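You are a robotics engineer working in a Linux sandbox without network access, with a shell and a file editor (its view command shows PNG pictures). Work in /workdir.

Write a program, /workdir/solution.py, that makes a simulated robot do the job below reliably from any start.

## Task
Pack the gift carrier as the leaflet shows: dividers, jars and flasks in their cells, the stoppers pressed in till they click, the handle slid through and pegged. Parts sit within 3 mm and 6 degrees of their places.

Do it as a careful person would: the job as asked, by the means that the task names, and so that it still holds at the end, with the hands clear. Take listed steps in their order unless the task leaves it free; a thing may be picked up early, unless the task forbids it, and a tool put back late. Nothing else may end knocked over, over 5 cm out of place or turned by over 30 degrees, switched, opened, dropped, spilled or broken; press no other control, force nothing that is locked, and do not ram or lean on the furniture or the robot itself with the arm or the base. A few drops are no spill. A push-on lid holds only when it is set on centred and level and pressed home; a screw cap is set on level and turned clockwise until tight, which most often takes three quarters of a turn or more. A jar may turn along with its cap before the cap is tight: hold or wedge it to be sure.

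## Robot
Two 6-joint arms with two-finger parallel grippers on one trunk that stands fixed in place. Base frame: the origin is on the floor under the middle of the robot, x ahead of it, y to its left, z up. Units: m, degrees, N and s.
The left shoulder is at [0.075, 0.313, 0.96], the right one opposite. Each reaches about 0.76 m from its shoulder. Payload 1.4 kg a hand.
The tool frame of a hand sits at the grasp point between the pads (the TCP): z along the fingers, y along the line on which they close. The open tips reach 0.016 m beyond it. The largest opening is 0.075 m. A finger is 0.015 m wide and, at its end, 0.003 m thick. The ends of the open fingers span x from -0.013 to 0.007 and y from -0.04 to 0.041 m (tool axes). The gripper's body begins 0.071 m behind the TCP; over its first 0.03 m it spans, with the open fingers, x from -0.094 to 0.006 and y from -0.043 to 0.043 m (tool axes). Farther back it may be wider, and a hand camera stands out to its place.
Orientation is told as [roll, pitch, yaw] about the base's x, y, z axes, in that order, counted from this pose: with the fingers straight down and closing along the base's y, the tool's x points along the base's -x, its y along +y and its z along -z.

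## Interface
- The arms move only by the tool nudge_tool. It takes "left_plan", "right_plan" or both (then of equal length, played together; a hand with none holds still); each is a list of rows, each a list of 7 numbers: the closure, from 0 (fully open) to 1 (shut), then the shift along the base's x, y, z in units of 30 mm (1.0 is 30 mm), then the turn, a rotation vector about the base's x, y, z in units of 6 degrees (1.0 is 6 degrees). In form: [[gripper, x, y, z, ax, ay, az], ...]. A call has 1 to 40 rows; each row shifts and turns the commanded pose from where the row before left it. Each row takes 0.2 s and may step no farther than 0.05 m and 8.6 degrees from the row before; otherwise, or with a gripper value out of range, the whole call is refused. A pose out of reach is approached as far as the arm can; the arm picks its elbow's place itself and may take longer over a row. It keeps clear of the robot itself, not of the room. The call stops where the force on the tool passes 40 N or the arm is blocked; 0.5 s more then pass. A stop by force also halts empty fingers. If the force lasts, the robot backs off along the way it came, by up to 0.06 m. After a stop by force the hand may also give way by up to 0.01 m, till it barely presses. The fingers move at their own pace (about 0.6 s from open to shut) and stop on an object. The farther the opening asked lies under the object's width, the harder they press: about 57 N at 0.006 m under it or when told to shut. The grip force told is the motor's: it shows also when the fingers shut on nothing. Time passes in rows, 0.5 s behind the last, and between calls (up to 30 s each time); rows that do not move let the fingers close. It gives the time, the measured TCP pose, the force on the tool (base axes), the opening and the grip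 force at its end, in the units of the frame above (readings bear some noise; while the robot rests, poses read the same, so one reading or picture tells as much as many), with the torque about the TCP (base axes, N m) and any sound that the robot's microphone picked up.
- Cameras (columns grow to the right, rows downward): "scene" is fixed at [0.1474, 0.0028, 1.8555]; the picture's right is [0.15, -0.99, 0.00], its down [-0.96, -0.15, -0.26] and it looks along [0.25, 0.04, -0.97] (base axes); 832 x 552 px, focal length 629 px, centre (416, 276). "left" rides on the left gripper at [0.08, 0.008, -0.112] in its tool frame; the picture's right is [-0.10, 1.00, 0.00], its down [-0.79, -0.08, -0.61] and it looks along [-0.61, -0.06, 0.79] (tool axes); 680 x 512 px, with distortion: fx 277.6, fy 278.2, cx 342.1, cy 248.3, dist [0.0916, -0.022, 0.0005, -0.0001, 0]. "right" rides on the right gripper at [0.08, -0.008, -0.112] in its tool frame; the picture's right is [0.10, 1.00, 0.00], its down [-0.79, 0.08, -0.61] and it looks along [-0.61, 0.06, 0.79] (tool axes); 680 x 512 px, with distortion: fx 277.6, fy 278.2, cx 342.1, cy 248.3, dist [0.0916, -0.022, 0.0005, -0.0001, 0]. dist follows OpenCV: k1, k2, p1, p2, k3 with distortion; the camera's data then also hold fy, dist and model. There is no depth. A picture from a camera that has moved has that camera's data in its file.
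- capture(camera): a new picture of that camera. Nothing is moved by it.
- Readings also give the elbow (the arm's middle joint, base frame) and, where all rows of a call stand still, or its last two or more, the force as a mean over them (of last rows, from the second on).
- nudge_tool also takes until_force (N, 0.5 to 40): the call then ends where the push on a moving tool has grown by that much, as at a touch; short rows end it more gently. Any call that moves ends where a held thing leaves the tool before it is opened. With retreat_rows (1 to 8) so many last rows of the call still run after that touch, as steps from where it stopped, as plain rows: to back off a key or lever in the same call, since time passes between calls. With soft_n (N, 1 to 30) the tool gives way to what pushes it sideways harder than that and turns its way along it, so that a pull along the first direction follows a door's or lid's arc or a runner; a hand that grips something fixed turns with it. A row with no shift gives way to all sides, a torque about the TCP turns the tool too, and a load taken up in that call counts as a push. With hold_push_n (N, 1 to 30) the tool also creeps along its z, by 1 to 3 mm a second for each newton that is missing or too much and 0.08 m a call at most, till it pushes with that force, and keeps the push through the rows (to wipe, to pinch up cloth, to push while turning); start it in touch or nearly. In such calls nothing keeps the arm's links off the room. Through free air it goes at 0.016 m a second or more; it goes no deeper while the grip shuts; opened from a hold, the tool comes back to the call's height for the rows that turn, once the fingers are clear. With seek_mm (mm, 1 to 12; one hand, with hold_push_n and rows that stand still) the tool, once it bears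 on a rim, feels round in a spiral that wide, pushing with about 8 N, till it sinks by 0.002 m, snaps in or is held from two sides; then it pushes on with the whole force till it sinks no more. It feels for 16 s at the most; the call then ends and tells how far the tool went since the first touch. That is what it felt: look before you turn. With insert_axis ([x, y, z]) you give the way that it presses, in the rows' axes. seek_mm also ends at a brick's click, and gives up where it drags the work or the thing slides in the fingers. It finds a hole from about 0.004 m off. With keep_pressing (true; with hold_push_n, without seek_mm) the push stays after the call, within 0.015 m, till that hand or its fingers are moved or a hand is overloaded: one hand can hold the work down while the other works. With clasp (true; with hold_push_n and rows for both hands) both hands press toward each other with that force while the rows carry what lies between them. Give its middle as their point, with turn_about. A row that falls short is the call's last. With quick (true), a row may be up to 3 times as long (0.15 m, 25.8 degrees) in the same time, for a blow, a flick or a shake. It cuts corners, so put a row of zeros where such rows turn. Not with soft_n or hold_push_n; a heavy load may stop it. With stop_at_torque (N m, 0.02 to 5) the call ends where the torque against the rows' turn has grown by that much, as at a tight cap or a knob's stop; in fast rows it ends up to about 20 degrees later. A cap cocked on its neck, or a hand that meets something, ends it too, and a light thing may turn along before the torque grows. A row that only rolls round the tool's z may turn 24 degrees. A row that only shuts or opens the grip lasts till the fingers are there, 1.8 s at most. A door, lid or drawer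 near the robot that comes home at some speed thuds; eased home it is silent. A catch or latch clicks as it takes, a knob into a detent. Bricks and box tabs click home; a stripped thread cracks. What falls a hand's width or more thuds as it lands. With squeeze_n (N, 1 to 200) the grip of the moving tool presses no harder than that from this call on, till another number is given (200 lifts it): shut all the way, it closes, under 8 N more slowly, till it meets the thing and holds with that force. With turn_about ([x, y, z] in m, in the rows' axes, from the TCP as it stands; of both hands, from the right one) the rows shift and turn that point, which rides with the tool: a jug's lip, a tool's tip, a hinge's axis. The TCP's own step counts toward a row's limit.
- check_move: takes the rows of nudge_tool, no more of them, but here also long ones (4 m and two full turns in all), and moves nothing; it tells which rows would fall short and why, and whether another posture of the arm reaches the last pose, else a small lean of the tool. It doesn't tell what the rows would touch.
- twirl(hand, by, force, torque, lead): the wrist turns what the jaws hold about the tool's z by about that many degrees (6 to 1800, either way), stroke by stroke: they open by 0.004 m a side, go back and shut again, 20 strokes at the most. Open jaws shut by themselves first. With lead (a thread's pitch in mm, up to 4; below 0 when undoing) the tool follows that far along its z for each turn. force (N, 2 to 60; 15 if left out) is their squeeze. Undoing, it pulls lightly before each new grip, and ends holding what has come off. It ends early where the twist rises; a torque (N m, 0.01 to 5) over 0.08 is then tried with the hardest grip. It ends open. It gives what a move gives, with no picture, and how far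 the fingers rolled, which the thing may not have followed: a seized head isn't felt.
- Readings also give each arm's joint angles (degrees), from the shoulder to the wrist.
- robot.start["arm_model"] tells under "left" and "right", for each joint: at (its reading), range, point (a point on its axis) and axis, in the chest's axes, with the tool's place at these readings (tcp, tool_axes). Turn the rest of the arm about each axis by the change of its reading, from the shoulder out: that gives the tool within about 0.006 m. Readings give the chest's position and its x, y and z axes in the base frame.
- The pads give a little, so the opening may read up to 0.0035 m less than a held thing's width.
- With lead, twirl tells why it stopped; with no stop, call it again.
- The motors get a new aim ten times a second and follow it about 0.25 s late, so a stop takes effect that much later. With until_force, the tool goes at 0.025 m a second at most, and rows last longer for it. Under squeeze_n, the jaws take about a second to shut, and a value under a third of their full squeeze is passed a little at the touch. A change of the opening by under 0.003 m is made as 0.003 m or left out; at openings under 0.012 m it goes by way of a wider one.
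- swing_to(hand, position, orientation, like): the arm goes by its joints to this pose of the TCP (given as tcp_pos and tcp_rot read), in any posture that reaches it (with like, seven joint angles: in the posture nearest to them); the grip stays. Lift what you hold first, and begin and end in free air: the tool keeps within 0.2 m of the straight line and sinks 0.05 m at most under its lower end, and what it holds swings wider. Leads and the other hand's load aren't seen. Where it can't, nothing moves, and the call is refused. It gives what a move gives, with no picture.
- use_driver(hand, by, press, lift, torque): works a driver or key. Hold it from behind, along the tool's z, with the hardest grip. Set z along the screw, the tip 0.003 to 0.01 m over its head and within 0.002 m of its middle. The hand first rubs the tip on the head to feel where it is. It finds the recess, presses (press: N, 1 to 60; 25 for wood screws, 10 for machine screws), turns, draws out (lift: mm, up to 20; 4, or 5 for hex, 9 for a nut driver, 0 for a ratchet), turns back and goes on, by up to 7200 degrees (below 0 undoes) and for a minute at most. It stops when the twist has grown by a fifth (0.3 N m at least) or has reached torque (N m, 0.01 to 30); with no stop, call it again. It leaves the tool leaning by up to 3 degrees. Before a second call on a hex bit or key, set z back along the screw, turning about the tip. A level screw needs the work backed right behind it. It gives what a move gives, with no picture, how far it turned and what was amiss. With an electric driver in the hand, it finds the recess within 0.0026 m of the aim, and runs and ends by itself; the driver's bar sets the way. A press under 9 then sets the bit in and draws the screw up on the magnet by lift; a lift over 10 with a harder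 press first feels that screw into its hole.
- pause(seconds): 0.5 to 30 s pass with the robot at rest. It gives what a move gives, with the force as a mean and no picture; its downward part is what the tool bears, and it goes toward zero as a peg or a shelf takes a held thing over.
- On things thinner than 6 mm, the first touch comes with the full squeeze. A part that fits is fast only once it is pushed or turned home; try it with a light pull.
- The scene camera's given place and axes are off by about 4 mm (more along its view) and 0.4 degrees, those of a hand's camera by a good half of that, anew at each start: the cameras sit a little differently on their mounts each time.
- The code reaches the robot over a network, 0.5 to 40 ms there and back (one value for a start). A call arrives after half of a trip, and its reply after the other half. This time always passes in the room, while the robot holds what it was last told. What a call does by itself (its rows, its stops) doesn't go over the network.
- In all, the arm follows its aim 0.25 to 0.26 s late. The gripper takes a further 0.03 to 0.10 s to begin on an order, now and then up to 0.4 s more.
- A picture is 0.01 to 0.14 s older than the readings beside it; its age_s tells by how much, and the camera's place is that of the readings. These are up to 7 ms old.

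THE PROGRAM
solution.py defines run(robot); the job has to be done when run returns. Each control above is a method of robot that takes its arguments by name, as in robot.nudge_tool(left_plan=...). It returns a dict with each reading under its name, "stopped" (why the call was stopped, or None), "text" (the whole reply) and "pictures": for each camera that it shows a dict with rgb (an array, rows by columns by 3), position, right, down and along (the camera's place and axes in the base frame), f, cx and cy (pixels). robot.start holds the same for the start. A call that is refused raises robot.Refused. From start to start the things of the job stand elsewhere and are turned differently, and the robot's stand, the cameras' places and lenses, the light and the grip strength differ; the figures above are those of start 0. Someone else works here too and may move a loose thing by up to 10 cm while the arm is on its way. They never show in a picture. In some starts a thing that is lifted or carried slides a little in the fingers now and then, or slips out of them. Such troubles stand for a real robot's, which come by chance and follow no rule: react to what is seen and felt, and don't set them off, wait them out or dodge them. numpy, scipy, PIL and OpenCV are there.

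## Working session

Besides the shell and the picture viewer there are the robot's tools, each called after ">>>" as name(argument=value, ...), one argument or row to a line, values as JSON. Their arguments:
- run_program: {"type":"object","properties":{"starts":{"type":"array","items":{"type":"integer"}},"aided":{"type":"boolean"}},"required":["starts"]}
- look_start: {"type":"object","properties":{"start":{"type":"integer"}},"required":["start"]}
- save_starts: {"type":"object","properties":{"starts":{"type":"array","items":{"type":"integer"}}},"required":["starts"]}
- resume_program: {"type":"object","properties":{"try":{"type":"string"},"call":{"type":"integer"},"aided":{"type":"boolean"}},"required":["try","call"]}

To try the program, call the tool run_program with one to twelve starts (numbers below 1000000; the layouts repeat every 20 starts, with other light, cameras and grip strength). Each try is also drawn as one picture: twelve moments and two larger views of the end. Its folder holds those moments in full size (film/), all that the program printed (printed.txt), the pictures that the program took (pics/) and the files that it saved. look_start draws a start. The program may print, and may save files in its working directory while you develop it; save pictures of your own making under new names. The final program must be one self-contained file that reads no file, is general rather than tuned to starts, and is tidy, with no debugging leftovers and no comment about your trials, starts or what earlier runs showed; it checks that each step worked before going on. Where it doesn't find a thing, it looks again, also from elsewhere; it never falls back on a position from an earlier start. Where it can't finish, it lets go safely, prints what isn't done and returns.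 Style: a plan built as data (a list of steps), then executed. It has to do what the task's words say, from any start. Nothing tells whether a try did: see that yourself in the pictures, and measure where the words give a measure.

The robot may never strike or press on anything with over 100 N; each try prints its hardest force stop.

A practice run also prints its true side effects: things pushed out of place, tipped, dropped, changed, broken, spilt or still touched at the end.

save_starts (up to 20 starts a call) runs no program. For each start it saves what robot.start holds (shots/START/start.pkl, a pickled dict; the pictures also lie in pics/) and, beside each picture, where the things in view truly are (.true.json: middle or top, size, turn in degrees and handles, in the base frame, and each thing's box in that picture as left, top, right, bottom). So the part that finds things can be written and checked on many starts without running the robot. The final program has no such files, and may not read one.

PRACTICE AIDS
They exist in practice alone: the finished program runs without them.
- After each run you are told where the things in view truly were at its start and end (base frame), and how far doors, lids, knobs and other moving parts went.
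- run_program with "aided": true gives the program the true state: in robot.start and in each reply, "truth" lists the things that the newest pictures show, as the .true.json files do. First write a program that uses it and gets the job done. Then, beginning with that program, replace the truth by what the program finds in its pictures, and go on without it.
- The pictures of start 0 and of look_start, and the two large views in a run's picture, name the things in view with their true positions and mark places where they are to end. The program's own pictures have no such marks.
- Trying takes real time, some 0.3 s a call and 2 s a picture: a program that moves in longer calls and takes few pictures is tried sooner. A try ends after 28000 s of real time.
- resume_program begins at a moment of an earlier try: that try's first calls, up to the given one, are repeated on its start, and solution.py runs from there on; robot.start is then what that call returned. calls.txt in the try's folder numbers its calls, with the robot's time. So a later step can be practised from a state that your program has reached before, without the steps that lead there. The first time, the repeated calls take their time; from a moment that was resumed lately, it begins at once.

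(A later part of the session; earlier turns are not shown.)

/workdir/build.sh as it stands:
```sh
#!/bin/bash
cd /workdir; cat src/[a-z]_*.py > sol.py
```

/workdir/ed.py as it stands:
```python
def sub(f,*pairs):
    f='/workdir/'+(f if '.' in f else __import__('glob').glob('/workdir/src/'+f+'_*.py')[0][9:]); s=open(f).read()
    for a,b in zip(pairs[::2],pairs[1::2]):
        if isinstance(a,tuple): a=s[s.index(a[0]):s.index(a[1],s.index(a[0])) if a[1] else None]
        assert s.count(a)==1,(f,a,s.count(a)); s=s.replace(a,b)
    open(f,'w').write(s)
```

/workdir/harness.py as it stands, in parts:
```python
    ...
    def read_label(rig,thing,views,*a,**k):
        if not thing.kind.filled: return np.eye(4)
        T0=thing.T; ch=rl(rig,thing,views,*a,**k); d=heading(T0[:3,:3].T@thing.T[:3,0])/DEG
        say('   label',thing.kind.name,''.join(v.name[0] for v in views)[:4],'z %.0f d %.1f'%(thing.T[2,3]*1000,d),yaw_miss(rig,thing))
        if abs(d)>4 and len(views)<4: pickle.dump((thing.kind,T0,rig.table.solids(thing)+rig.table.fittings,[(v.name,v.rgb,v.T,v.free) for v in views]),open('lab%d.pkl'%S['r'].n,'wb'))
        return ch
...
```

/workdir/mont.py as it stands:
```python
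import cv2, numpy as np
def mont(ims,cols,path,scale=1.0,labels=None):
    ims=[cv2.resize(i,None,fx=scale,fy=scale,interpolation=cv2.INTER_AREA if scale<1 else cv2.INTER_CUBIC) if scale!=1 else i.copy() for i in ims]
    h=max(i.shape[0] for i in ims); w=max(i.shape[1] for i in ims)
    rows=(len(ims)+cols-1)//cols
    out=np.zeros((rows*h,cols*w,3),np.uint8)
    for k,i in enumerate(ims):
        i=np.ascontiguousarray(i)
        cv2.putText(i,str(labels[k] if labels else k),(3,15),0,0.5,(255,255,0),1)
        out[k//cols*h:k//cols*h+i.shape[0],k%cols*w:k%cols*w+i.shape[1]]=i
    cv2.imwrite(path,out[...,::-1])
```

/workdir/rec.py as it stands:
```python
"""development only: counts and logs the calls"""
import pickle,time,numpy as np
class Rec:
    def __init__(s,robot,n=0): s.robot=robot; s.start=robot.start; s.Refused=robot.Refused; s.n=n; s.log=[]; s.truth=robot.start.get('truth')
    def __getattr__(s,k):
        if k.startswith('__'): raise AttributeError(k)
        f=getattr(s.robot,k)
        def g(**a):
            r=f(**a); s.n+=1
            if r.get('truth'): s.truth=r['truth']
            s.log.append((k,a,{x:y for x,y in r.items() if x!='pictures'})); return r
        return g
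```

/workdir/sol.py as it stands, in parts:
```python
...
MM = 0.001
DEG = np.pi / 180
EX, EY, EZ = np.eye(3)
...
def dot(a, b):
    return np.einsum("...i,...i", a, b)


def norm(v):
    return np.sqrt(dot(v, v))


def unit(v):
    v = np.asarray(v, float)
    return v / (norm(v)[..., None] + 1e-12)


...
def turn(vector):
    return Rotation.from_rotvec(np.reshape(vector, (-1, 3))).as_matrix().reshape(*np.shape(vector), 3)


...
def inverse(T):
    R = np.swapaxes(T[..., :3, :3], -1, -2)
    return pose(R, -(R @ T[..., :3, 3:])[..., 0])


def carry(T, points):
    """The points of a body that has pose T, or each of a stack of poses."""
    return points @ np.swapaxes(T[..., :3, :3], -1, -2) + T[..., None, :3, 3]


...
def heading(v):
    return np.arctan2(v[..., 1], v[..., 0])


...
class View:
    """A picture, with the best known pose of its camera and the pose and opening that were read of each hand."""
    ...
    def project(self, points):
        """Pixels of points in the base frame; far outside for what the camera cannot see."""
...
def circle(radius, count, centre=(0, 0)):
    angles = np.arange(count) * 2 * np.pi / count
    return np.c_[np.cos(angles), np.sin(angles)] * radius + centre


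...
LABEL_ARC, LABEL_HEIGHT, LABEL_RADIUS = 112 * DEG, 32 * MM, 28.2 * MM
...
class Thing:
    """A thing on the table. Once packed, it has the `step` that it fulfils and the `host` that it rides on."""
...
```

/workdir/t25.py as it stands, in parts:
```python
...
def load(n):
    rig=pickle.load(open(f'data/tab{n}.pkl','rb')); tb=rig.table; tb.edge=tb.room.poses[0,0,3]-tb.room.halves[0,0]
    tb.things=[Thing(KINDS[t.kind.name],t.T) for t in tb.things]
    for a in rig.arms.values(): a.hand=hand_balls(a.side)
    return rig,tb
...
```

```bash
cd /workdir && sed -n '52,72p;274,313p;367,390p' runs/062_start182/dev.txt | cut -c1-330; tail -22 runs/062_start182/dev.txt | cut -c1-300
```

```text
 192 STEP 3 the flask at 65 mm fro
 193  pick flask left at 504.6 200.4 826.8 up 1.00 grip -0.4 0.2 99.9 lean -13 tilt 15 cost 1.2 play 7.5
 197    fit flask ll 0.47 n155 d -0.2 0.5 0.8 -0.3 0.5 0.0 err -0.0 0.2 0.2 tilt 1/0
 204    creep l 3.1/0 1.0/2 0.7/-0 0.4/-1 0.6/1 0.2/0 0.4/1 lead 2.2 0.7 -1.5 F 1.3 -0.7 1.1
 205    opening 23.8 55.1
 211    fit carrier lr 0.61 n638 d -1.1 -0.2 0.1 -0.0 0.0 -0.0 
 211    fit flask lr 0.56 n231 d -0.8 -1.1 -1.6 -2.0 2.5 0.2 err -0.2 -1.1 -1.0 tilt 2/2
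 211    label flask lr z 841 d -10.0 yawerr -6.2
 211 TROUBLE NoWay the flask lies otherwise in the hand than planned check
Trying again: the flask lies otherwise in the hand than planned
 215 NOT done 3 t 368 real 447 
 215 STEP 3 the flask at 65 mm fro
 219    fit carrier lr 0.63 n654 d 0.4 -0.5 0.0 -0.0 0.0 -0.0 
 219    fit flask lr 0.57 n138 d 0.4 0.5 0.5 2.9 -2.3 -0.1 err 0.4 -0.3 -0.6 tilt 4/4
 219    label flask lr z 841 d -0.5 yawerr -7.2
 223    creep l 8.0/-9 1.4/3 1.1/2 2.1/-2 lead 1.1 -7.0 4.3 F 5.6 -3.8 -1.4
 226    fit carrier lr 0.56 n631 d -0.2 0.0 0.0 -0.0 0.0 0.2 
 226    fit flask lr 0.54 n144 d -0.4 -0.4 0.7 -0.2 0.1 -0.0 err 0.7 -0.3 0.3 tilt 1/1
 226    label flask lr z 848 d -18.0 yawerr -25.1
 226 TROUBLE NoWay the flask lies otherwise in the hand than planned check<pass_through
Trying again: the flask lies otherwise in the hand than planned
 848 STEP 9 the ajvar jar at -65 m
 848  pick ajvar jar left at 408.7 201.8 817.9 up 1.00 grip 0.1 -0.1 93.0 lean -6 tilt 7 cost 0.3 play 7.5
 852    fit ajvar jar ll 0.63 n344 d -0.3 0.2 0.7 0.1 0.1 -0.0 err -0.1 -0.3 0.2 tilt 0/0
 859    creep l 0.2/2 0.5/1 1.0/0 0.5/0 0.5/0 0.7/1 0.2/-0 lead 0.1 0.1 -2.1 F 0.5 0.1 2.2
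 860    opening 45.4 54.9
 866    fit carrier lr 0.55 n795 d -0.4 -0.6 -0.1 0.0 0.0 0.0 
 866    fit ajvar jar lr 0.64 n252 d 0.1 -0.7 -1.7 0.3 -0.1 -0.0 err -0.1 -0.4 -0.1 tilt 1/1
 866    label ajvar jar lr z 843 d -0.0 yawerr -0.4
 878    creep l 2.5/1 2.1/0 0.8/0 1.2/-1 0.7g0 0.7g1 0.8g1 0.8g-1 0.8g-0 0.4g1 0.8g0 1.0g1 lead 2.4 -0.3 -1.3 F -0.3 0.7 -0.1
 880    fit carrier lr 0.57 n755 d 1.1 -0.5 0.1 0.0 -0.0 -0.3 
 880    fit ajvar jar lr 0.66 n151 d -0.3 -0.9 -5.5 -1.4 0.1 0.0 err 1.3 0.9 -1.1 tilt 2/3
 885    creep l 1.0/-2 0.6/-0 1.2/1 0.2/1 0.0g1 lead 0.8 0.2 -1.2 F 0.6 -0.2 3.4
 889    fit carrier lr 0.52 n847 d -0.3 0.7 -0.1 0.0 0.0 -0.1 
 889    fit ajvar jar lr 0.69 n212 d -0.9 -0.7 -0.7 0.7 0.1 -0.0 err 0.0 0.2 -1.0 tilt 1/0
 889    label ajvar jar lr z 765 d 0.0 yawerr -1.9
 890 NOT done 9 t 1361 real 1374 mine 1.4 -0.8 -0.6 | true 1.3 -0.4 0.5 tilt 0 yaw 2 mine 0
 890 STEP 9 the ajvar jar at -65 m
 890  pick ajvar jar left at 333.0 58.1 813.4 up 1.00 grip 0.5 -0.2 93.0 lean -0 tilt 1 cost 0.4 play 7.5
 894    fit ajvar jar ll 0.62 n264 d 0.7 -0.1 2.5 0.0 -0.9 -0.0 err 0.7 0.1 1.6 tilt 1/0
 901    creep l 1.6/-1 0.3/2 0.3/1 0.2/1 0.3/0 0.8/0 0.2/0 lead -0.2 -0.4 -2.0 F -0.6 0.6 1.5
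 902    opening 45.1 54.7
 908    fit carrier lr 0.57 n823 d -1.4 0.0 0.0 0.0 0.0 0.5 
 908    fit ajvar jar lr 0.66 n121 d 2.3 1.7 1.3 -0.1 -0.3 0.0 err 2.0 3.1 2.6 tilt 0/1 BAD
 919    creep l 1.2/2 0.8/1 1.0/-0 0.8/3 1.1g3 0.8g2 1.1/-3 1.0/-0 0.1/2 0.3g2 lead -1.9 -0.8 -4.7 F -0.2 -1.1 10.1
 923    fit carrier lr 0.61 n847 d 0.4 0.2 -0.1 0.0 -0.0 0.0 
 923    fit ajvar jar lr 0.66 n236 d -1.8 -1.8 -0.5 2.0 -1.3 -0.0 err 0.1 1.4 -0.7 tilt 2/0
 923    label ajvar jar lr z 766 d 0.0 yawerr -2.0
 924 NOT done 9 t 1405 real 1413 mine 1.9 -2.2 -0.4 | true 3.3 -2.4 0.5 tilt 0 yaw 2 mine 0
 924 STEP 9 the ajvar jar at -65 m
 924  pick ajvar jar left at 330.0 57.5 813.6 up 1.00 grip 0.5 -0.2 93.0 lean -0 tilt 2 cost 0.4 play 7.5
 928    fit ajvar jar ll 0.53 n290 d 2.1 0.2 0.4 -0.7 -0.7 -0.0 err 2.2 1.6 -0.3 tilt 2/0
 935    creep l 1.6/-1 0.5/2 0.7/2 0.6/1 0.2/-0 0.0/-0 0.3/-0 lead 0.5 -0.0 -1.8 F -0.1 0.3 1.6
 936    opening 45.8 54.9
 942    fit carrier lr 0.54 n768 d 1.2 -0.2 0.0 0.0 0.0 -0.5 
 942    fit ajvar jar lr 0.59 n149 d -0.1 -1.3 -3.1 -0.5 -0.1 0.0 err 0.5 0.3 -1.2 tilt 0/2
 947    creep l 1.4/-1 1.2/-0 1.6/1 0.7/1 0.1g0 lead 0.5 0.3 -0.4 F 0.3 -1.7 2.4
 951    fit carrier lr 0.61 n810 d 0.0 0.2 -0.0 0.0 -0.0 0.2 
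 951    fit ajvar jar lr 0.70 n235 d -1.3 -1.9 -0.1 0.5 0.0 -0.0 err 0.0 0.7 -0.4 tilt 1/0
 951    label ajvar jar lr z 766 d 1.5 yawerr -0.7
 952 done 9 t 1440 real 1446 mine 1.8 -0.6 -0.1 | true 2.3 -0.4 0.5 tilt 0 yaw 2 mine 1
1042 STEP 9 the ajvar jar at -65 m
1042  pick ajvar jar left at 332.3 56.4 814.3 up 1.00 grip 0.5 -0.2 93.0 lean -0 tilt 1 cost 0.4 play 7.5
1046    fit ajvar jar ll 0.65 n260 d 0.9 0.5 0.4 -0.2 -0.0 0.0 err 0.9 0.3 0.4 tilt 0/0
1053    creep l 1.0/1 0.7/1 0.8/1 0.8/1 0.8/0 0.6/0 0.9/-0 lead 0.2 0.6 -2.3 F -0.5 0.3 2.0
1054    opening 46.6 54.8
1060    fit carrier lr 0.49 n692 d -0.8 0.1 0.1 0.0 0.0 0.2 
1060    fit ajvar jar lr 0.69 n106 d 1.7 1.2 -0.8 0.8 -1.7 -0.0 err 1.3 2.0 0.5 tilt 2/1
1065    creep l 1.4/-1 0.8/1 0.7/2 0.3/2 0.2g2 lead 0.2 -0.6 -2.2 F 1.8 -4.0 7.8
1069    fit carrier lr 0.53 n707 d -0.0 0.6 -0.0 -0.0 -0.0 0.0 
1069    fit ajvar jar lr 0.70 n193 d -2.9 -2.0 -0.4 1.2 -0.5 -0.0 err -0.1 0.9 -0.7 tilt 1/0
1069    label ajvar jar lr z 766 d -0.0 yawerr -2.0
1070 NOT done 9 t 1606 real 1580 mine 2.4 -2.4 -0.4 | true 3.3 -2.4 0.5 tilt 0 yaw 2 mine -0
1070 STEP 9 the ajvar jar at -65 m
1070  pick ajvar jar left at 329.5 57.1 813.6 up 1.00 grip 0.1 -0.1 93.0 lean -6 tilt 6 cost 0.5 play 7.5
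1074    fit ajvar jar ll 0.61 n255 d 2.7 -0.2 2.1 -0.7 -0.5 -0.0 err 2.6 0.7 1.4 tilt 1/0
1081    creep l 1.4/-0 1.3/2 0.4/2 0.9/1 0.9/0 1.1/1 1.0/0 lead -1.7 -1.1 -2.1 F 0.5 1.1 1.5
1082    opening 45.1 54.1
1088    fit carrier lr 0.53 n718 d -0.5 -0.8 0.1 0.0 0.0 0.0 
1088    fit ajvar jar lr 0.61 n152 d -0.4 -1.6 -1.2 0.0 0.1 0.0 err 0.7 1.5 0.3 tilt 1/1
1093    creep l 1.5/1 0.4/1 0.1/1 0.5/1 0.2g1 lead 0.3 -1.4 -2.6 F 1.8 -2.5 8.3
1097    fit carrier lr 0.58 n832 d 1.6 0.2 0.0 -0.0 0.0 -0.6 
1097    fit ajvar jar lr 0.66 n223 d 0.6 -0.6 -0.3 0.5 -0.0 -0.0 err -0.3 0.4 -0.6 tilt 1/0
1097    label ajvar jar lr z 766 d -0.0 yawerr -1.4
1098 done 9 t 1642 real 1613 mine 0.3 -0.2 -0.3 | true 0.3 0.6 0.5 tilt 0 yaw 2 mine 1
1175    fit apricot jar rr 0.71 n257 d 1.8 -0.8 1.4 0.3 -0.6 -0.0 err 1.0 -1.9 0.7 tilt 0/0
1182    creep r 2.9/-0 0.9/3 0.5/2 0.5/1 0.3/1 0.1/-0 0.5/-0 lead 0.8 1.0 -2.9 F -1.0 0.5 2.0
1183    opening 45.1 54.8
1189    fit carrier rl 0.56 n684 d 0.2 -0.5 0.0 -0.0 -0.0 0.2 
1189    fit apricot jar rl 0.63 n112 d -0.5 0.3 -1.4 -0.0 0.2 0.0 err -0.4 -1.3 -0.1 tilt 1/1
1193    creep r 2.9/2 0.9/2 2.5/-0 1.4/1 lead 3.8 -1.5 -0.9 F -0.4 1.2 1.7
1196    fit carrier rl 0.60 n694 d 0.0 0.6 0.0 -0.0 -0.0 -0.2 
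1196    fit apricot jar rl 0.61 n98 d -0.0 -0.0 0.2 0.1 0.1 -0.0 err 0.2 -0.9 0.3 tilt 1/0
1201    creep r 0.2/-1 0.6/-0 0.5/0 0.2/1 0.3g1 lead 3.1 -1.3 -1.1 F -3.7 -4.2 0.5
1205    fit carrier rl 0.65 n710 d -0.3 0.8 0.1 -0.0 -0.0 -0.0 
1205    fit apricot jar rl 0.68 n177 d 0.0 0.4 -0.6 -0.3 0.5 0.0 err -1.0 -0.5 -1.1 tilt 1/0
1205    label apricot jar rl z 766 d 0.0 yawerr 1.0
1206 NOT done 11 t 1790 real 1739 mine 1.0 1.7 -0.7 | true 0.4 2.4 0.5 tilt 0 yaw -1 mine 0
1206 STEP 11 the apricot jar at 65 
1206  pick apricot jar right at 336.5 -71.3 813.7 up 1.00 grip -0.5 -0.2 93.0 lean -0 tilt 1 cost 0.5 play 7.5
1210    fit apricot jar rr 0.66 n242 d 0.8 -1.0 0.6 0.1 -0.8 0.0 err -0.2 -1.5 -0.4 tilt 0/0
1217    creep r 2.1/-1 0.7/2 0.7/2 0.3/1 0.2/1 0.4/0 0.3/-1 lead 2.0 0.0 -2.2 F -2.1 -2.6 -0.1
1218    opening 45.6 54.7
1222    send l -> stopped in row 23 (right hand): the held thing left the tool; the commanded pose is now the measured one [] F 0.0 0.5 1.1
1222 TROUBLE Trouble the left arm was stopped on its way: stopped in row 23 (right hand): the held thing left the tool; the commanded pose is now the measured one travel<watch<watch
Trying again: the left arm was stopped on its way: stopped in row 23 (right hand): the held thing left the tool; the commanded pose is now the measured one
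1227 NOT done 11 t 1827 real 1763 
```

```bash
cd /workdir && cat t106.py; cat pv.py; ls runs/062_start182/lab*
```

```text
from dev import *
import harness,sys,json,sol
ims=[];lab=[]
for f in sorted(glob.glob('runs/061_start*/lab*.pkl')):
    run=f.rsplit('/',1)[0]; kind,T0,others,vs=pickle.load(open(f,'rb')); V=[]
    for name,rgb,T,free in vs:
        v=View(name,dict(json.load(open(run+'/pics/000_%s.json'%name)),rgb=rgb)); v.T=T; v.free=free; V.append(v)
    n=int(f.split('lab')[-1][:-4]); ck=max((int(c.split('ck')[-1][:-4]),c) for c in glob.glob(run+'/ck*.pkl') if int(c.split('ck')[-1][:-4])<n)[1]
    rig=pickle.load(open(ck,'rb'))[0]; tb=rig.table; tb.solids=lambda *a:others; t=Thing(kind,T0)
    d=heading(read_label(rig,t,V)[:3,0])/DEG
    print(run[-3:],n,'new d %.1f'%d,[l.strip()[4:] for l in open(run+'/dev.txt') if l.startswith('%4d    label'%n)][-1])
    if (run[-3:],n) in (('152',888),('177',908),('150',313),('142',446)):
        for v in V: ims.append(overlay(v,[(kind.shape,T0)],others=others,pad=30,box_=400)); lab.append('%s %d'%(run[-3:],n))
mont(ims,4,'v/x.jpg',labels=lab)
import sys,glob,cv2
from mont import mont
run=sys.argv[1]; want=[int(a) for a in sys.argv[2].split(',')]; cols=int(sys.argv[3]) if len(sys.argv)>3 else 3; w=int(sys.argv[4]) if len(sys.argv)>4 else 560
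fs=[f for f in sorted(glob.glob('runs/%s/pics/*.png'%run),key=lambda f:int(f.split('/')[-1].split('_')[0])) if not f.split('/')[-1].startswith('000')]
caps={int(l.split()[0]):f for l,f in zip([l for l in open('runs/%s/calls.txt'%run) if 'capture' in l],fs)}
ims=[cv2.resize(cv2.imread(caps[c])[...,::-1],(w,w*3//4),interpolation=cv2.INTER_AREA) for c in want]
mont(ims,cols,'v/x.jpg',labels=['%d %s'%(c,caps[c].split('_')[-1][:-4]) for c in want])
runs/062_start182/lab211.pkl
runs/062_start182/lab226.pkl
runs/062_start182/lab279.pkl
runs/062_start182/lab496.pkl
runs/062_start182/lab540.pkl
```

```bash
cd /workdir && cat > t107.py <<'EOF'
from dev import *
import harness,sys,json,sol
ims=[];lab=[]
for f in sys.argv[1:]:
    run=f.rsplit('/',1)[0]; kind,T0,others,vs=pickle.load(open(f,'rb')); V=[]
    for name,rgb,T,free in vs:
        v=View(name,dict(json.load(open(run+'/pics/000_%s.json'%name)),rgb=rgb)); v.T=T; v.free=free; V.append(v)
    n=int(f.split('lab')[-1][:-4]); ck=max((int(c.split('ck')[-1][:-4]),c) for c in glob.glob(run+'/ck*.pkl') if int(c.split('ck')[-1][:-4])<n)[1]
    rig=pickle.load(open(ck,'rb'))[0]; tb=rig.table; tb.solids=lambda *a:others; t=Thing(kind,T0)
    d=heading(read_label(rig,t,V)[:3,0])/DEG
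    print(run[-3:],n,'new d %.1f'%d,[l.strip()[4:] for l in open(run+'/dev.txt') if l.startswith('%4d    label'%n)][-1], [ '%.0f'%(heading(carry(inverse(T0),v.T[None,:3,3])[0])/DEG+90) for v in V])
    for v in V:
        P=v.project(carry(T0,kind.skin)); lo,hi=P.min(0)-20,P.max(0)+20; c=(lo+hi)/2; s=(hi-lo).max()/2
        M=np.array([[200/s,0,200-c[0]*200/s],[0,200/s,200-c[1]*200/s]]); im=cv2.warpAffine(v.rgb,M,(400,400),flags=cv2.INTER_CUBIC).copy()
        for a in (-56,56):
            nrm=turn(a*DEG*EZ)@-EY; sp=LABEL_RADIUS*nrm+(kind.label+LABEL_HEIGHT*np.linspace(0,1,5))[:,None]*EZ
            for p in v.project(carry(T0,sp)): cv2.circle(im,tuple(int(x) for x in M@np.r_[p,1]),2,(255,0,0),-1)
        ims.append(im); lab.append('%s %d'%(run[-3:],n))
mont(ims,4,'v/x.jpg',labels=lab)
EOF
OMP_NUM_THREADS=1 timeout 200 python t107.py runs/062_start182/lab211.pkl runs/062_start182/lab226.pkl runs/062_start182/lab279.pkl runs/062_start182/lab540.pkl; for r in runs/062_*; do grep " label" $r/dev.txt | awk '{d=$0; sub(/.* d /,"",d); split(d,a," "); if ((a[1]>4||a[1]<-4)||(a[3]>4||a[3]<-4)) print "'${r:(-3)}'",$0}'; done
```

```text
182 211 new d -10.0    label flask lr z 841 d -10.0 yawerr -6.2 ['51', '8']
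182 226 new d -18.0    label flask lr z 848 d -18.0 yawerr -25.1 ['64', '109']
182 279 new d 23.0    label flask lr z 837 d 23.0 yawerr -0.2 ['-58', '18']
182 540 new d 118.0    label flask lr z 843 d 118.0 yawerr -0.0 ['-48', '61']
182   51    label plum butter jar llll z 770 d -90.5 yawerr -0.4
182   51    label flask llll z 769 d 102.5 yawerr 3.6
182   51    label flask llll z 770 d 146.5 yawerr 2.6
182   51    label flask llll z 788 d 115.0 yawerr -0.6 lying
182  211    label flask lr z 841 d -10.0 yawerr -6.2
182  219    label flask lr z 841 d -0.5 yawerr -7.2
182  226    label flask lr z 848 d -18.0 yawerr -25.1
182  261    label flask ll z 761 d 1.5 yawerr -23.9
182  279    label flask lr z 837 d 23.0 yawerr -0.2
182  496    label flask ll z 788 d -157.0 yawerr 178.3 lying
182  522    label flask ll z 759 d -0.0 yawerr -119.1
182  540    label flask lr z 843 d 118.0 yawerr -0.0
186   51    label ajvar jar llll z 770 d 13.5 yawerr -0.4
186   51    label plum butter jar llll z 786 d -124.5 yawerr 0.1 lying
186   51    label flask llll z 790 d -131.0 yawerr 1.0 lying
186   51    label flask llll z 770 d -91.5 yawerr -0.4
186   51    label flask llll z 770 d -94.0 yawerr -2.9
186   51    label apricot jar llll z 770 d -90.5 yawerr 0.6
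186  318    label flask ll z 790 d 46.5 yawerr -2.7 lying
186  344    label flask ll z 760 d -6.0 yawerr -6.2
186  362    label flask lr z 842 d 6.0 yawerr -0.2
186  661    label plum butter jar lr z 840 d -49.0 yawerr 0.9
190   51    label ajvar jar llll z 770 d -90.0 yawerr 0.4
190   51    label plum butter jar llll z 770 d 111.5 yawerr 0.9
190   51    label flask llll z 770 d 87.0 yawerr 1.4
190   51    label flask llll z 770 d -90.5 yawerr -0.1
190   51    label flask llll z 770 d -93.5 yawerr -1.1
190   51    label apricot jar llll z 770 d 65.0 yawerr 1.4
192   50    label ajvar jar llll z 770 d -88.0 yawerr -0.5
192   50    label plum butter jar llll z 770 d -108.0 yawerr -0.5
192   50    label flask llll z 770 d -59.5 yawerr 1.0
192   50    label flask llll z 770 d -87.0 yawerr -1.5
192   50    label flask llll z 770 d 126.5 yawerr -21.0
192   50    label apricot jar llll z 771 d -87.0 yawerr -1.5
192  338    label flask llll z 769 d 126.5 yawerr 2.7
195   50    label ajvar jar llll z 770 d -90.0 yawerr 0.1
195   50    label plum butter jar llll z 786 d -83.5 yawerr 0.5 lying
195   50    label flask llll z 788 d -149.5 yawerr -177.8 lying
195   50    label flask llll z 770 d -90.0 yawerr 0.1
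195   50    label flask llll z 770 d -89.0 yawerr 1.1
195   50    label apricot jar llll z 770 d -90.0 yawerr 0.1
195  342    label flask ll z 799 d -56.0 yawerr -0.8 lying
197   51    label ajvar jar llll z 770 d -90.0 yawerr 0.1
197   51    label plum butter jar llll z 786 d -70.5 yawerr 1.1 lying
197   51    label flask llll z 769 d 116.5 yawerr -6.4
197   51    label flask llll z 770 d 145.5 yawerr 55.6
197   51    label flask llll z 770 d 14.0 yawerr 2.1
197   51    label apricot jar llll z 770 d -90.0 yawerr 0.1
197  242    label flask ll z 761 d 0.0 yawerr 55.1
197  260    label flask lr z 848 d -54.5 yawerr -0.1
197  387    label flask ll z 759 d -0.0 yawerr -7.1
197  405    label flask lr z 841 d 5.0 yawerr -1.2
197  655    label plum butter jar ll z 759 d 45.0 yawerr 0.1
```

View /workdir/v/x.jpg

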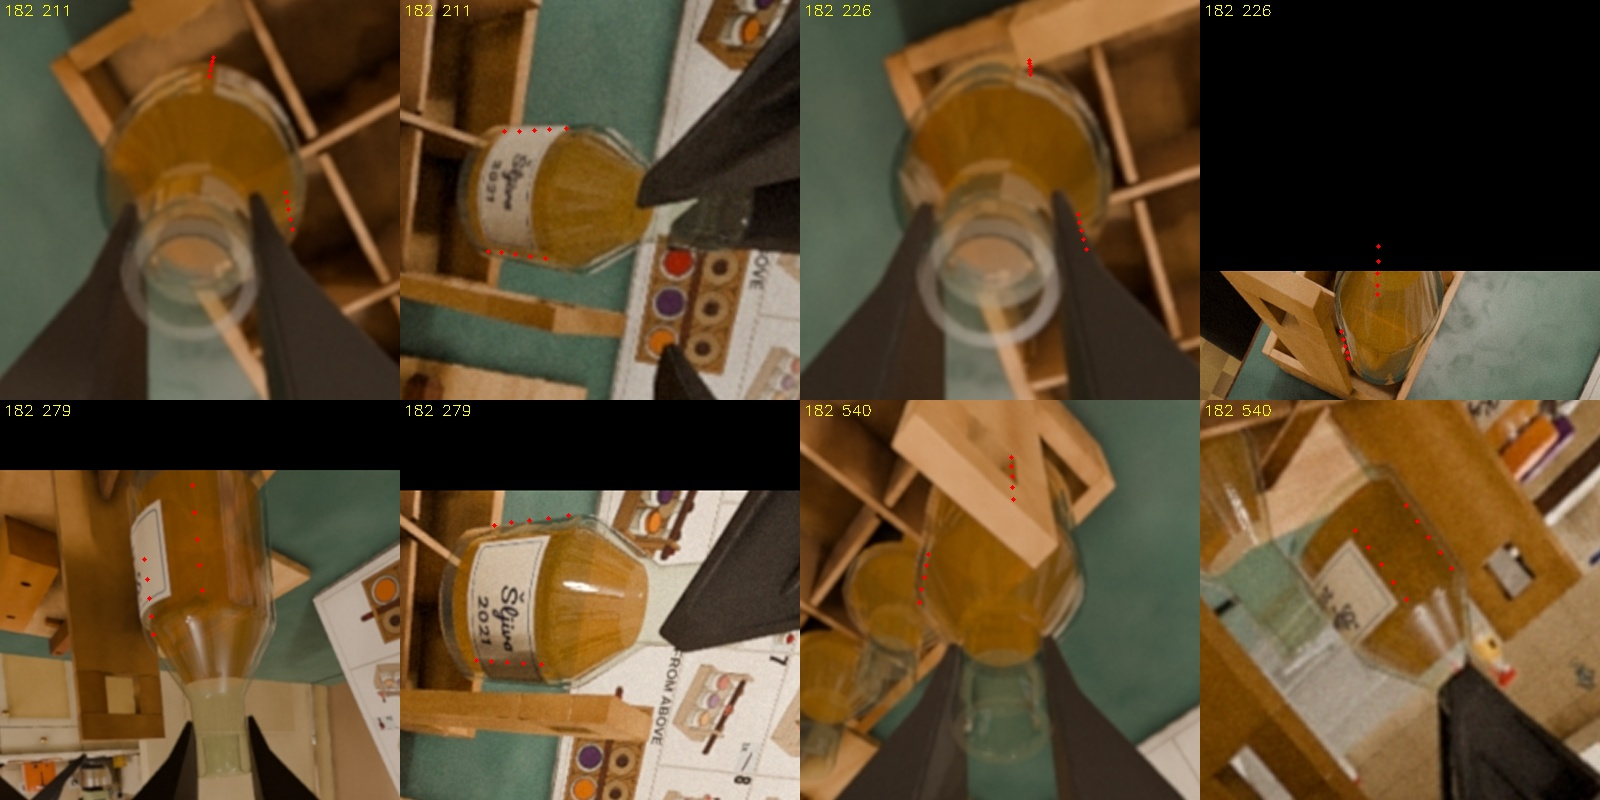

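```bash
cd /workdir && python - <<'EOF'
from ed import sub
sub('l', '''        weight = seen * dot(unit(sight), normals) * (view.focal[0] * MM / norm(sight)) ** 2
''', '''        weight = seen * np.maximum(1.4 * dot(unit(sight), normals) - 0.4, 0) * (view.focal[0] * MM / norm(sight)) ** 2
''')
EOF
./build.sh; OMP_NUM_THREADS=1 timeout 400 python t107.py runs/06[12]_start*/lab*.pkl | cut -c1-150
```

```text
142 264 new d 0.0    label flask rl z 766 d 33.0 yawerr 35.1 ['47', '-74']
142 283 new d -24.0    label flask rl z 784 d -33.0 yawerr 2.0 ['48', '-39']
142 386 new d 161.0    label flask l z 820 d 81.5 yawerr 4.7 lying ['-12']
142 401 new d -38.5    label flask ll z 787 d -38.5 yawerr 179.6 lying ['266', '-81']
142 418 new d 0.0    label flask l z 782 d -10.5 yawerr -121.6 ['-44']
142 428 new d 0.0    label flask ll z 761 d -32.0 yawerr -151.8 ['-48', '-19']
142 446 new d 152.5    label flask lr z 842 d -76.5 yawerr 132.5 ['-49', '58']
142 452 new d -152.5    label flask l z 793 d -54.0 yawerr 77.9 ['28']
142 462 new d 0.0    label flask ll z 760 d -28.5 yawerr 49.2 ['83', '50']
142 480 new d -47.0    label flask lr z 843 d -46.5 yawerr 3.7 ['-37', '56']
142 517 new d 0.0    label flask ll z 760 d -5.0 yawerr -1.5 ['8', '-25']
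142 535 new d 6.0    label flask lr z 838 d 6.0 yawerr 0.6 ['-49', '41']
142 715 new d 0.0    label flask rl z 766 d -52.5 yawerr -52.6 ['48', '-44']
150 313 new d 0.0    label flask lr z 766 d 33.5 yawerr 33.2 ['-21', '100']
150 332 new d -32.0    label flask lr z 779 d -33.0 yawerr 0.8 ['-58', '30']
150 363 new d 0.0    label flask lr z 766 d 35.0 yawerr 36.4 ['-26', '45']
150 382 new d -35.0    label flask lr z 786 d -35.5 yawerr 0.1 ['-58', '36']
150 442 new d 0.0    label flask lr z 766 d 36.0 yawerr 36.5 ['-23', '49']
150 461 new d -35.5    label flask lr z 783 d -36.5 yawerr -0.0 ['-58', '33']
150 513 new d 0.0    label flask lr z 765 d 39.5 yawerr 39.3 ['-23', '97']
150 532 new d -38.5    label flask lr z 782 d -40.0 yawerr -0.3 ['-58', '23']
152 270 new d 22.5    label flask lr z 846 d 22.5 yawerr -1.0 ['242', '-1']
152 819 new d 0.0    label apricot jar lr z 766 d -0.0 yawerr 0.5 ['-32', '65']
152 837 new d -1.5    label flask rl z 782 d -8.5 yawerr 1.7 ['58', '-47']
152 866 new d 29.0    label flask lr z 784 d 31.0 yawerr -1.5 ['-10', '106']
152 888 new d 1.0    label flask lr z 786 d 60.5 yawerr 59.5 ['-42', '47']
152 917 new d -61.0    label flask lr z 846 d -61.0 yawerr -1.5 ['258', '14']
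177 247 new d -64.5    label flask lr z 844 d -64.0 yawerr -0.4 ['256', '-4']
177 385 new d 8.5    label flask ll z 761 d 8.5 yawerr 38.3 ['125', '108']
177 403 new d -37.5    label flask lr z 842 d -37.5 yawerr -0.3 ['52', '113']
177 707 new d 24.5    label plum butter jar l z 785 d 24.5 yawerr -38.0 ['-33']
177 715 new d -53.0    label plum butter jar l z 761 d 6.0 yawerr -31.8 ['-60']
177 733 new d 32.0    label plum butter jar lr z 841 d 32.0 yawerr 0.9 ['-33', '47']
177 862 new d 0.0    label apricot jar lr z 765 d -3.5 yawerr -3.5 ['-47', '60']
177 908 new d 128.5    label flask lr z 783 d 60.5 yawerr 18.5 ['-33', '52']
177 916 new d -18.5    label flask lr z 847 d -18.5 yawerr 0.3 ['267', '23']
182 211 new d -8.5    label flask lr z 841 d -10.0 yawerr -6.2 ['51', '8']
182 226 new d 0.0    label flask lr z 848 d -18.0 yawerr -25.1 ['64', '109']
182 279 new d 23.0    label flask lr z 837 d 23.0 yawerr -0.2 ['-58', '18']
182 496 new d -157.0    label flask ll z 788 d -157.0 yawerr 178.3 lying ['141', '157']
182 540 new d 118.0    label flask lr z 843 d 118.0 yawerr -0.0 ['-48', '61']
186 318 new d 46.5    label flask ll z 790 d 46.5 yawerr -2.7 lying ['15', '-2']
186 344 new d -6.0    label flask ll z 760 d -6.0 yawerr -6.2 ['-20', '-37']
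186 362 new d 6.0    label flask lr z 842 d 6.0 yawerr -0.2 ['-47', '43']
186 661 new d -49.0    label plum butter jar lr z 840 d -49.0 yawerr 0.9 ['27', '82']
195 342 new d -56.0    label flask ll z 799 d -56.0 yawerr -0.8 lying ['51', '36']
197 260 new d -54.5    label flask lr z 848 d -54.5 yawerr -0.1 ['254', '9']
197 405 new d 5.0    label flask lr z 841 d 5.0 yawerr -1.2 ['50', '116']
197 655 new d 45.0    label plum butter jar ll z 759 d 45.0 yawerr 0.1 ['-46', '-64']
```

```bash
cd /workdir && cat > t108.py <<'EOF'
import glob,re,numpy as np,collections
rows=collections.defaultdict(list)
for f in sorted(glob.glob('runs/0[56][0-9]_start*/dev.txt')):
    if int(f[5:8])<54: continue
    seen=collections.Counter()
    for l in open(f):
        m=re.match(r' *\d+ (NOT )?done (\d+) t.*mine (\S+) (\S+) (\S+) \| true (\S+) (\S+) (\S+)',l)
        if m and int(m[2]) in (3,4,5,9,10,11):
            k=int(m[2]); v=[float(x) for x in m.groups()[2:]]
            if np.hypot(v[3],v[4])>8: continue
            rows['flask' if k<6 else 'jar',min(seen[k],1)].append(v); seen[k]+=1
for k,v in sorted(rows.items()):
    v=np.array(v); t=np.hypot(v[:,3],v[:,4]); m=np.hypot(v[:,0],v[:,1]); e=v[:,:2]-v[:,3:5]
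    print(k,len(v),'true rms %.2f >2.5: %.2f >3: %.2f'%(np.sqrt((t**2).mean()),(t>2.5).mean(),(t>3).mean()),'mean',v[:,3:5].mean(0).round(2),'sd',v[:,3:5].std(0).round(2),'meas err mean',e.mean(0).round(2),'sd',e.std(0).round(2),'slope',[round(np.polyfit(v[:,i],v[:,3+i],1)[0],2) for i in (0,1)])
EOF
python t108.py; grep -h "^true" runs/0[56]*/printed.txt | tail -50 | awk '{m=0; for(i=2;i<=NF;i++){ if ($i+0>m) m=$i+0}; printf "%s ",m}'
```

```text
('flask', 0) 56 true rms 1.47 >2.5: 0.09 >3: 0.04 mean [0.11 0.06] sd [1.03 1.05] meas err mean [-0.05 -0.1 ] sd [0.64 0.63] slope [np.float64(0.93), np.float64(1.0)]
('flask', 1) 29 true rms 1.64 >2.5: 0.07 >3: 0.00 mean [-0.22 -0.2 ] sd [1.17 1.11] meas err mean [-0.01  0.51] sd [0.83 0.63] slope [np.float64(0.94), np.float64(1.09)]
('jar', 0) 48 true rms 1.48 >2.5: 0.06 >3: 0.02 mean [-0.33  0.28] sd [1.16 0.81] meas err mean [-0.31 -0.31] sd [0.54 0.63] slope [np.float64(1.05), np.float64(0.79)]
('jar', 1) 21 true rms 2.19 >2.5: 0.29 >3: 0.19 mean [-0.09  0.01] sd [1.76 1.31] meas err mean [ 0.08 -0.14] sd [0.7  0.52] slope [np.float64(1.19), np.float64(1.05)]
2.3 2.4 2 1.7 2.9 2.2 1.6 2.4 2.5 2.3 1.5 2 2.2 2.4 2.8 1.9 2.2 2.2 1.8 2.1 2.3 1.8 
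```

```bash
cd /workdir && cat > t109.py <<'EOF'
import glob,re,numpy as np,collections
rows=collections.defaultdict(list)
for f in sorted(glob.glob('runs/0[56][0-9]_start*/dev.txt')):
    if int(f[5:8])<50: continue
    seen=collections.Counter(); fits=[]
    for l in open(f):
        if 'STEP' in l: fits=[]
        m=re.match(r' *(\d+) +fit (flask|.* jar) (\w+) (\S+) n(\d+) d (.*) err (\S+) (\S+) (\S+)',l)
        if m: fits.append((m[3],[float(m[i]) for i in (7,8,9)],[float(x) for x in m[6].split()]))
        m=re.match(r' *\d+ (NOT )?done (\d+) t.*mine (\S+) (\S+) (\S+) \| true (\S+) (\S+) (\S+)',l)
        if m and int(m[2]) in (3,4,5,9,10,11):
            k=int(m[2]); v=[float(x) for x in m.groups()[2:]]
            two=[x for x in fits if x[0] in ('lr','rl')]
            if np.hypot(v[3],v[4])>8 or len(two)<2: continue
            rows['flask' if k<6 else 'jar',min(seen[k],1)].append(two[-2][1]+two[-2][2][:3]+two[0][1]+two[-1][2][:3]); seen[k]+=1
for k,v in sorted(rows.items()):
    v=np.array(v); r=lambda a:np.sqrt((a**2).mean(0)).round(2)
    print(k,len(v),'last gauge err',r(v[:,:3]),'its change',r(v[:,3:6]),'first gauge err',r(v[:,6:9]),'inspect change',r(v[:,9:]))
EOF
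python t109.py; OMP_NUM_THREADS=1 timeout 100 python t107.py runs/061_start177/lab715.pkl runs/061_start177/lab707.pkl runs/062_start197/lab655.pkl
```

```text
('flask', 0) 80 last gauge err [0.58 0.62 0.74] its change [0.25 0.31 0.33] first gauge err [0.68 0.74 0.63] inspect change [0.94 0.99 0.26]
('flask', 1) 42 last gauge err [0.6  0.74 0.64] its change [0.86 0.81 3.75] first gauge err [0.58 0.73 0.64] inspect change [1.04 0.82 0.75]
('jar', 0) 72 last gauge err [0.77 0.86 0.57] its change [0.33 0.74 1.01] first gauge err [0.61 0.66 0.84] inspect change [0.95 1.25 0.5 ]
('jar', 1) 35 last gauge err [0.82 0.96 0.75] its change [0.74 0.88 1.61] first gauge err [0.79 1.04 0.68] inspect change [1.14 1.13 0.34]
177 715 new d -53.0    label plum butter jar l z 761 d 6.0 yawerr -31.8 ['-60']
177 707 new d 24.5    label plum butter jar l z 785 d 24.5 yawerr -38.0 ['-33']
197 655 new d 45.0    label plum butter jar ll z 759 d 45.0 yawerr 0.1 ['-46', '-64']
```

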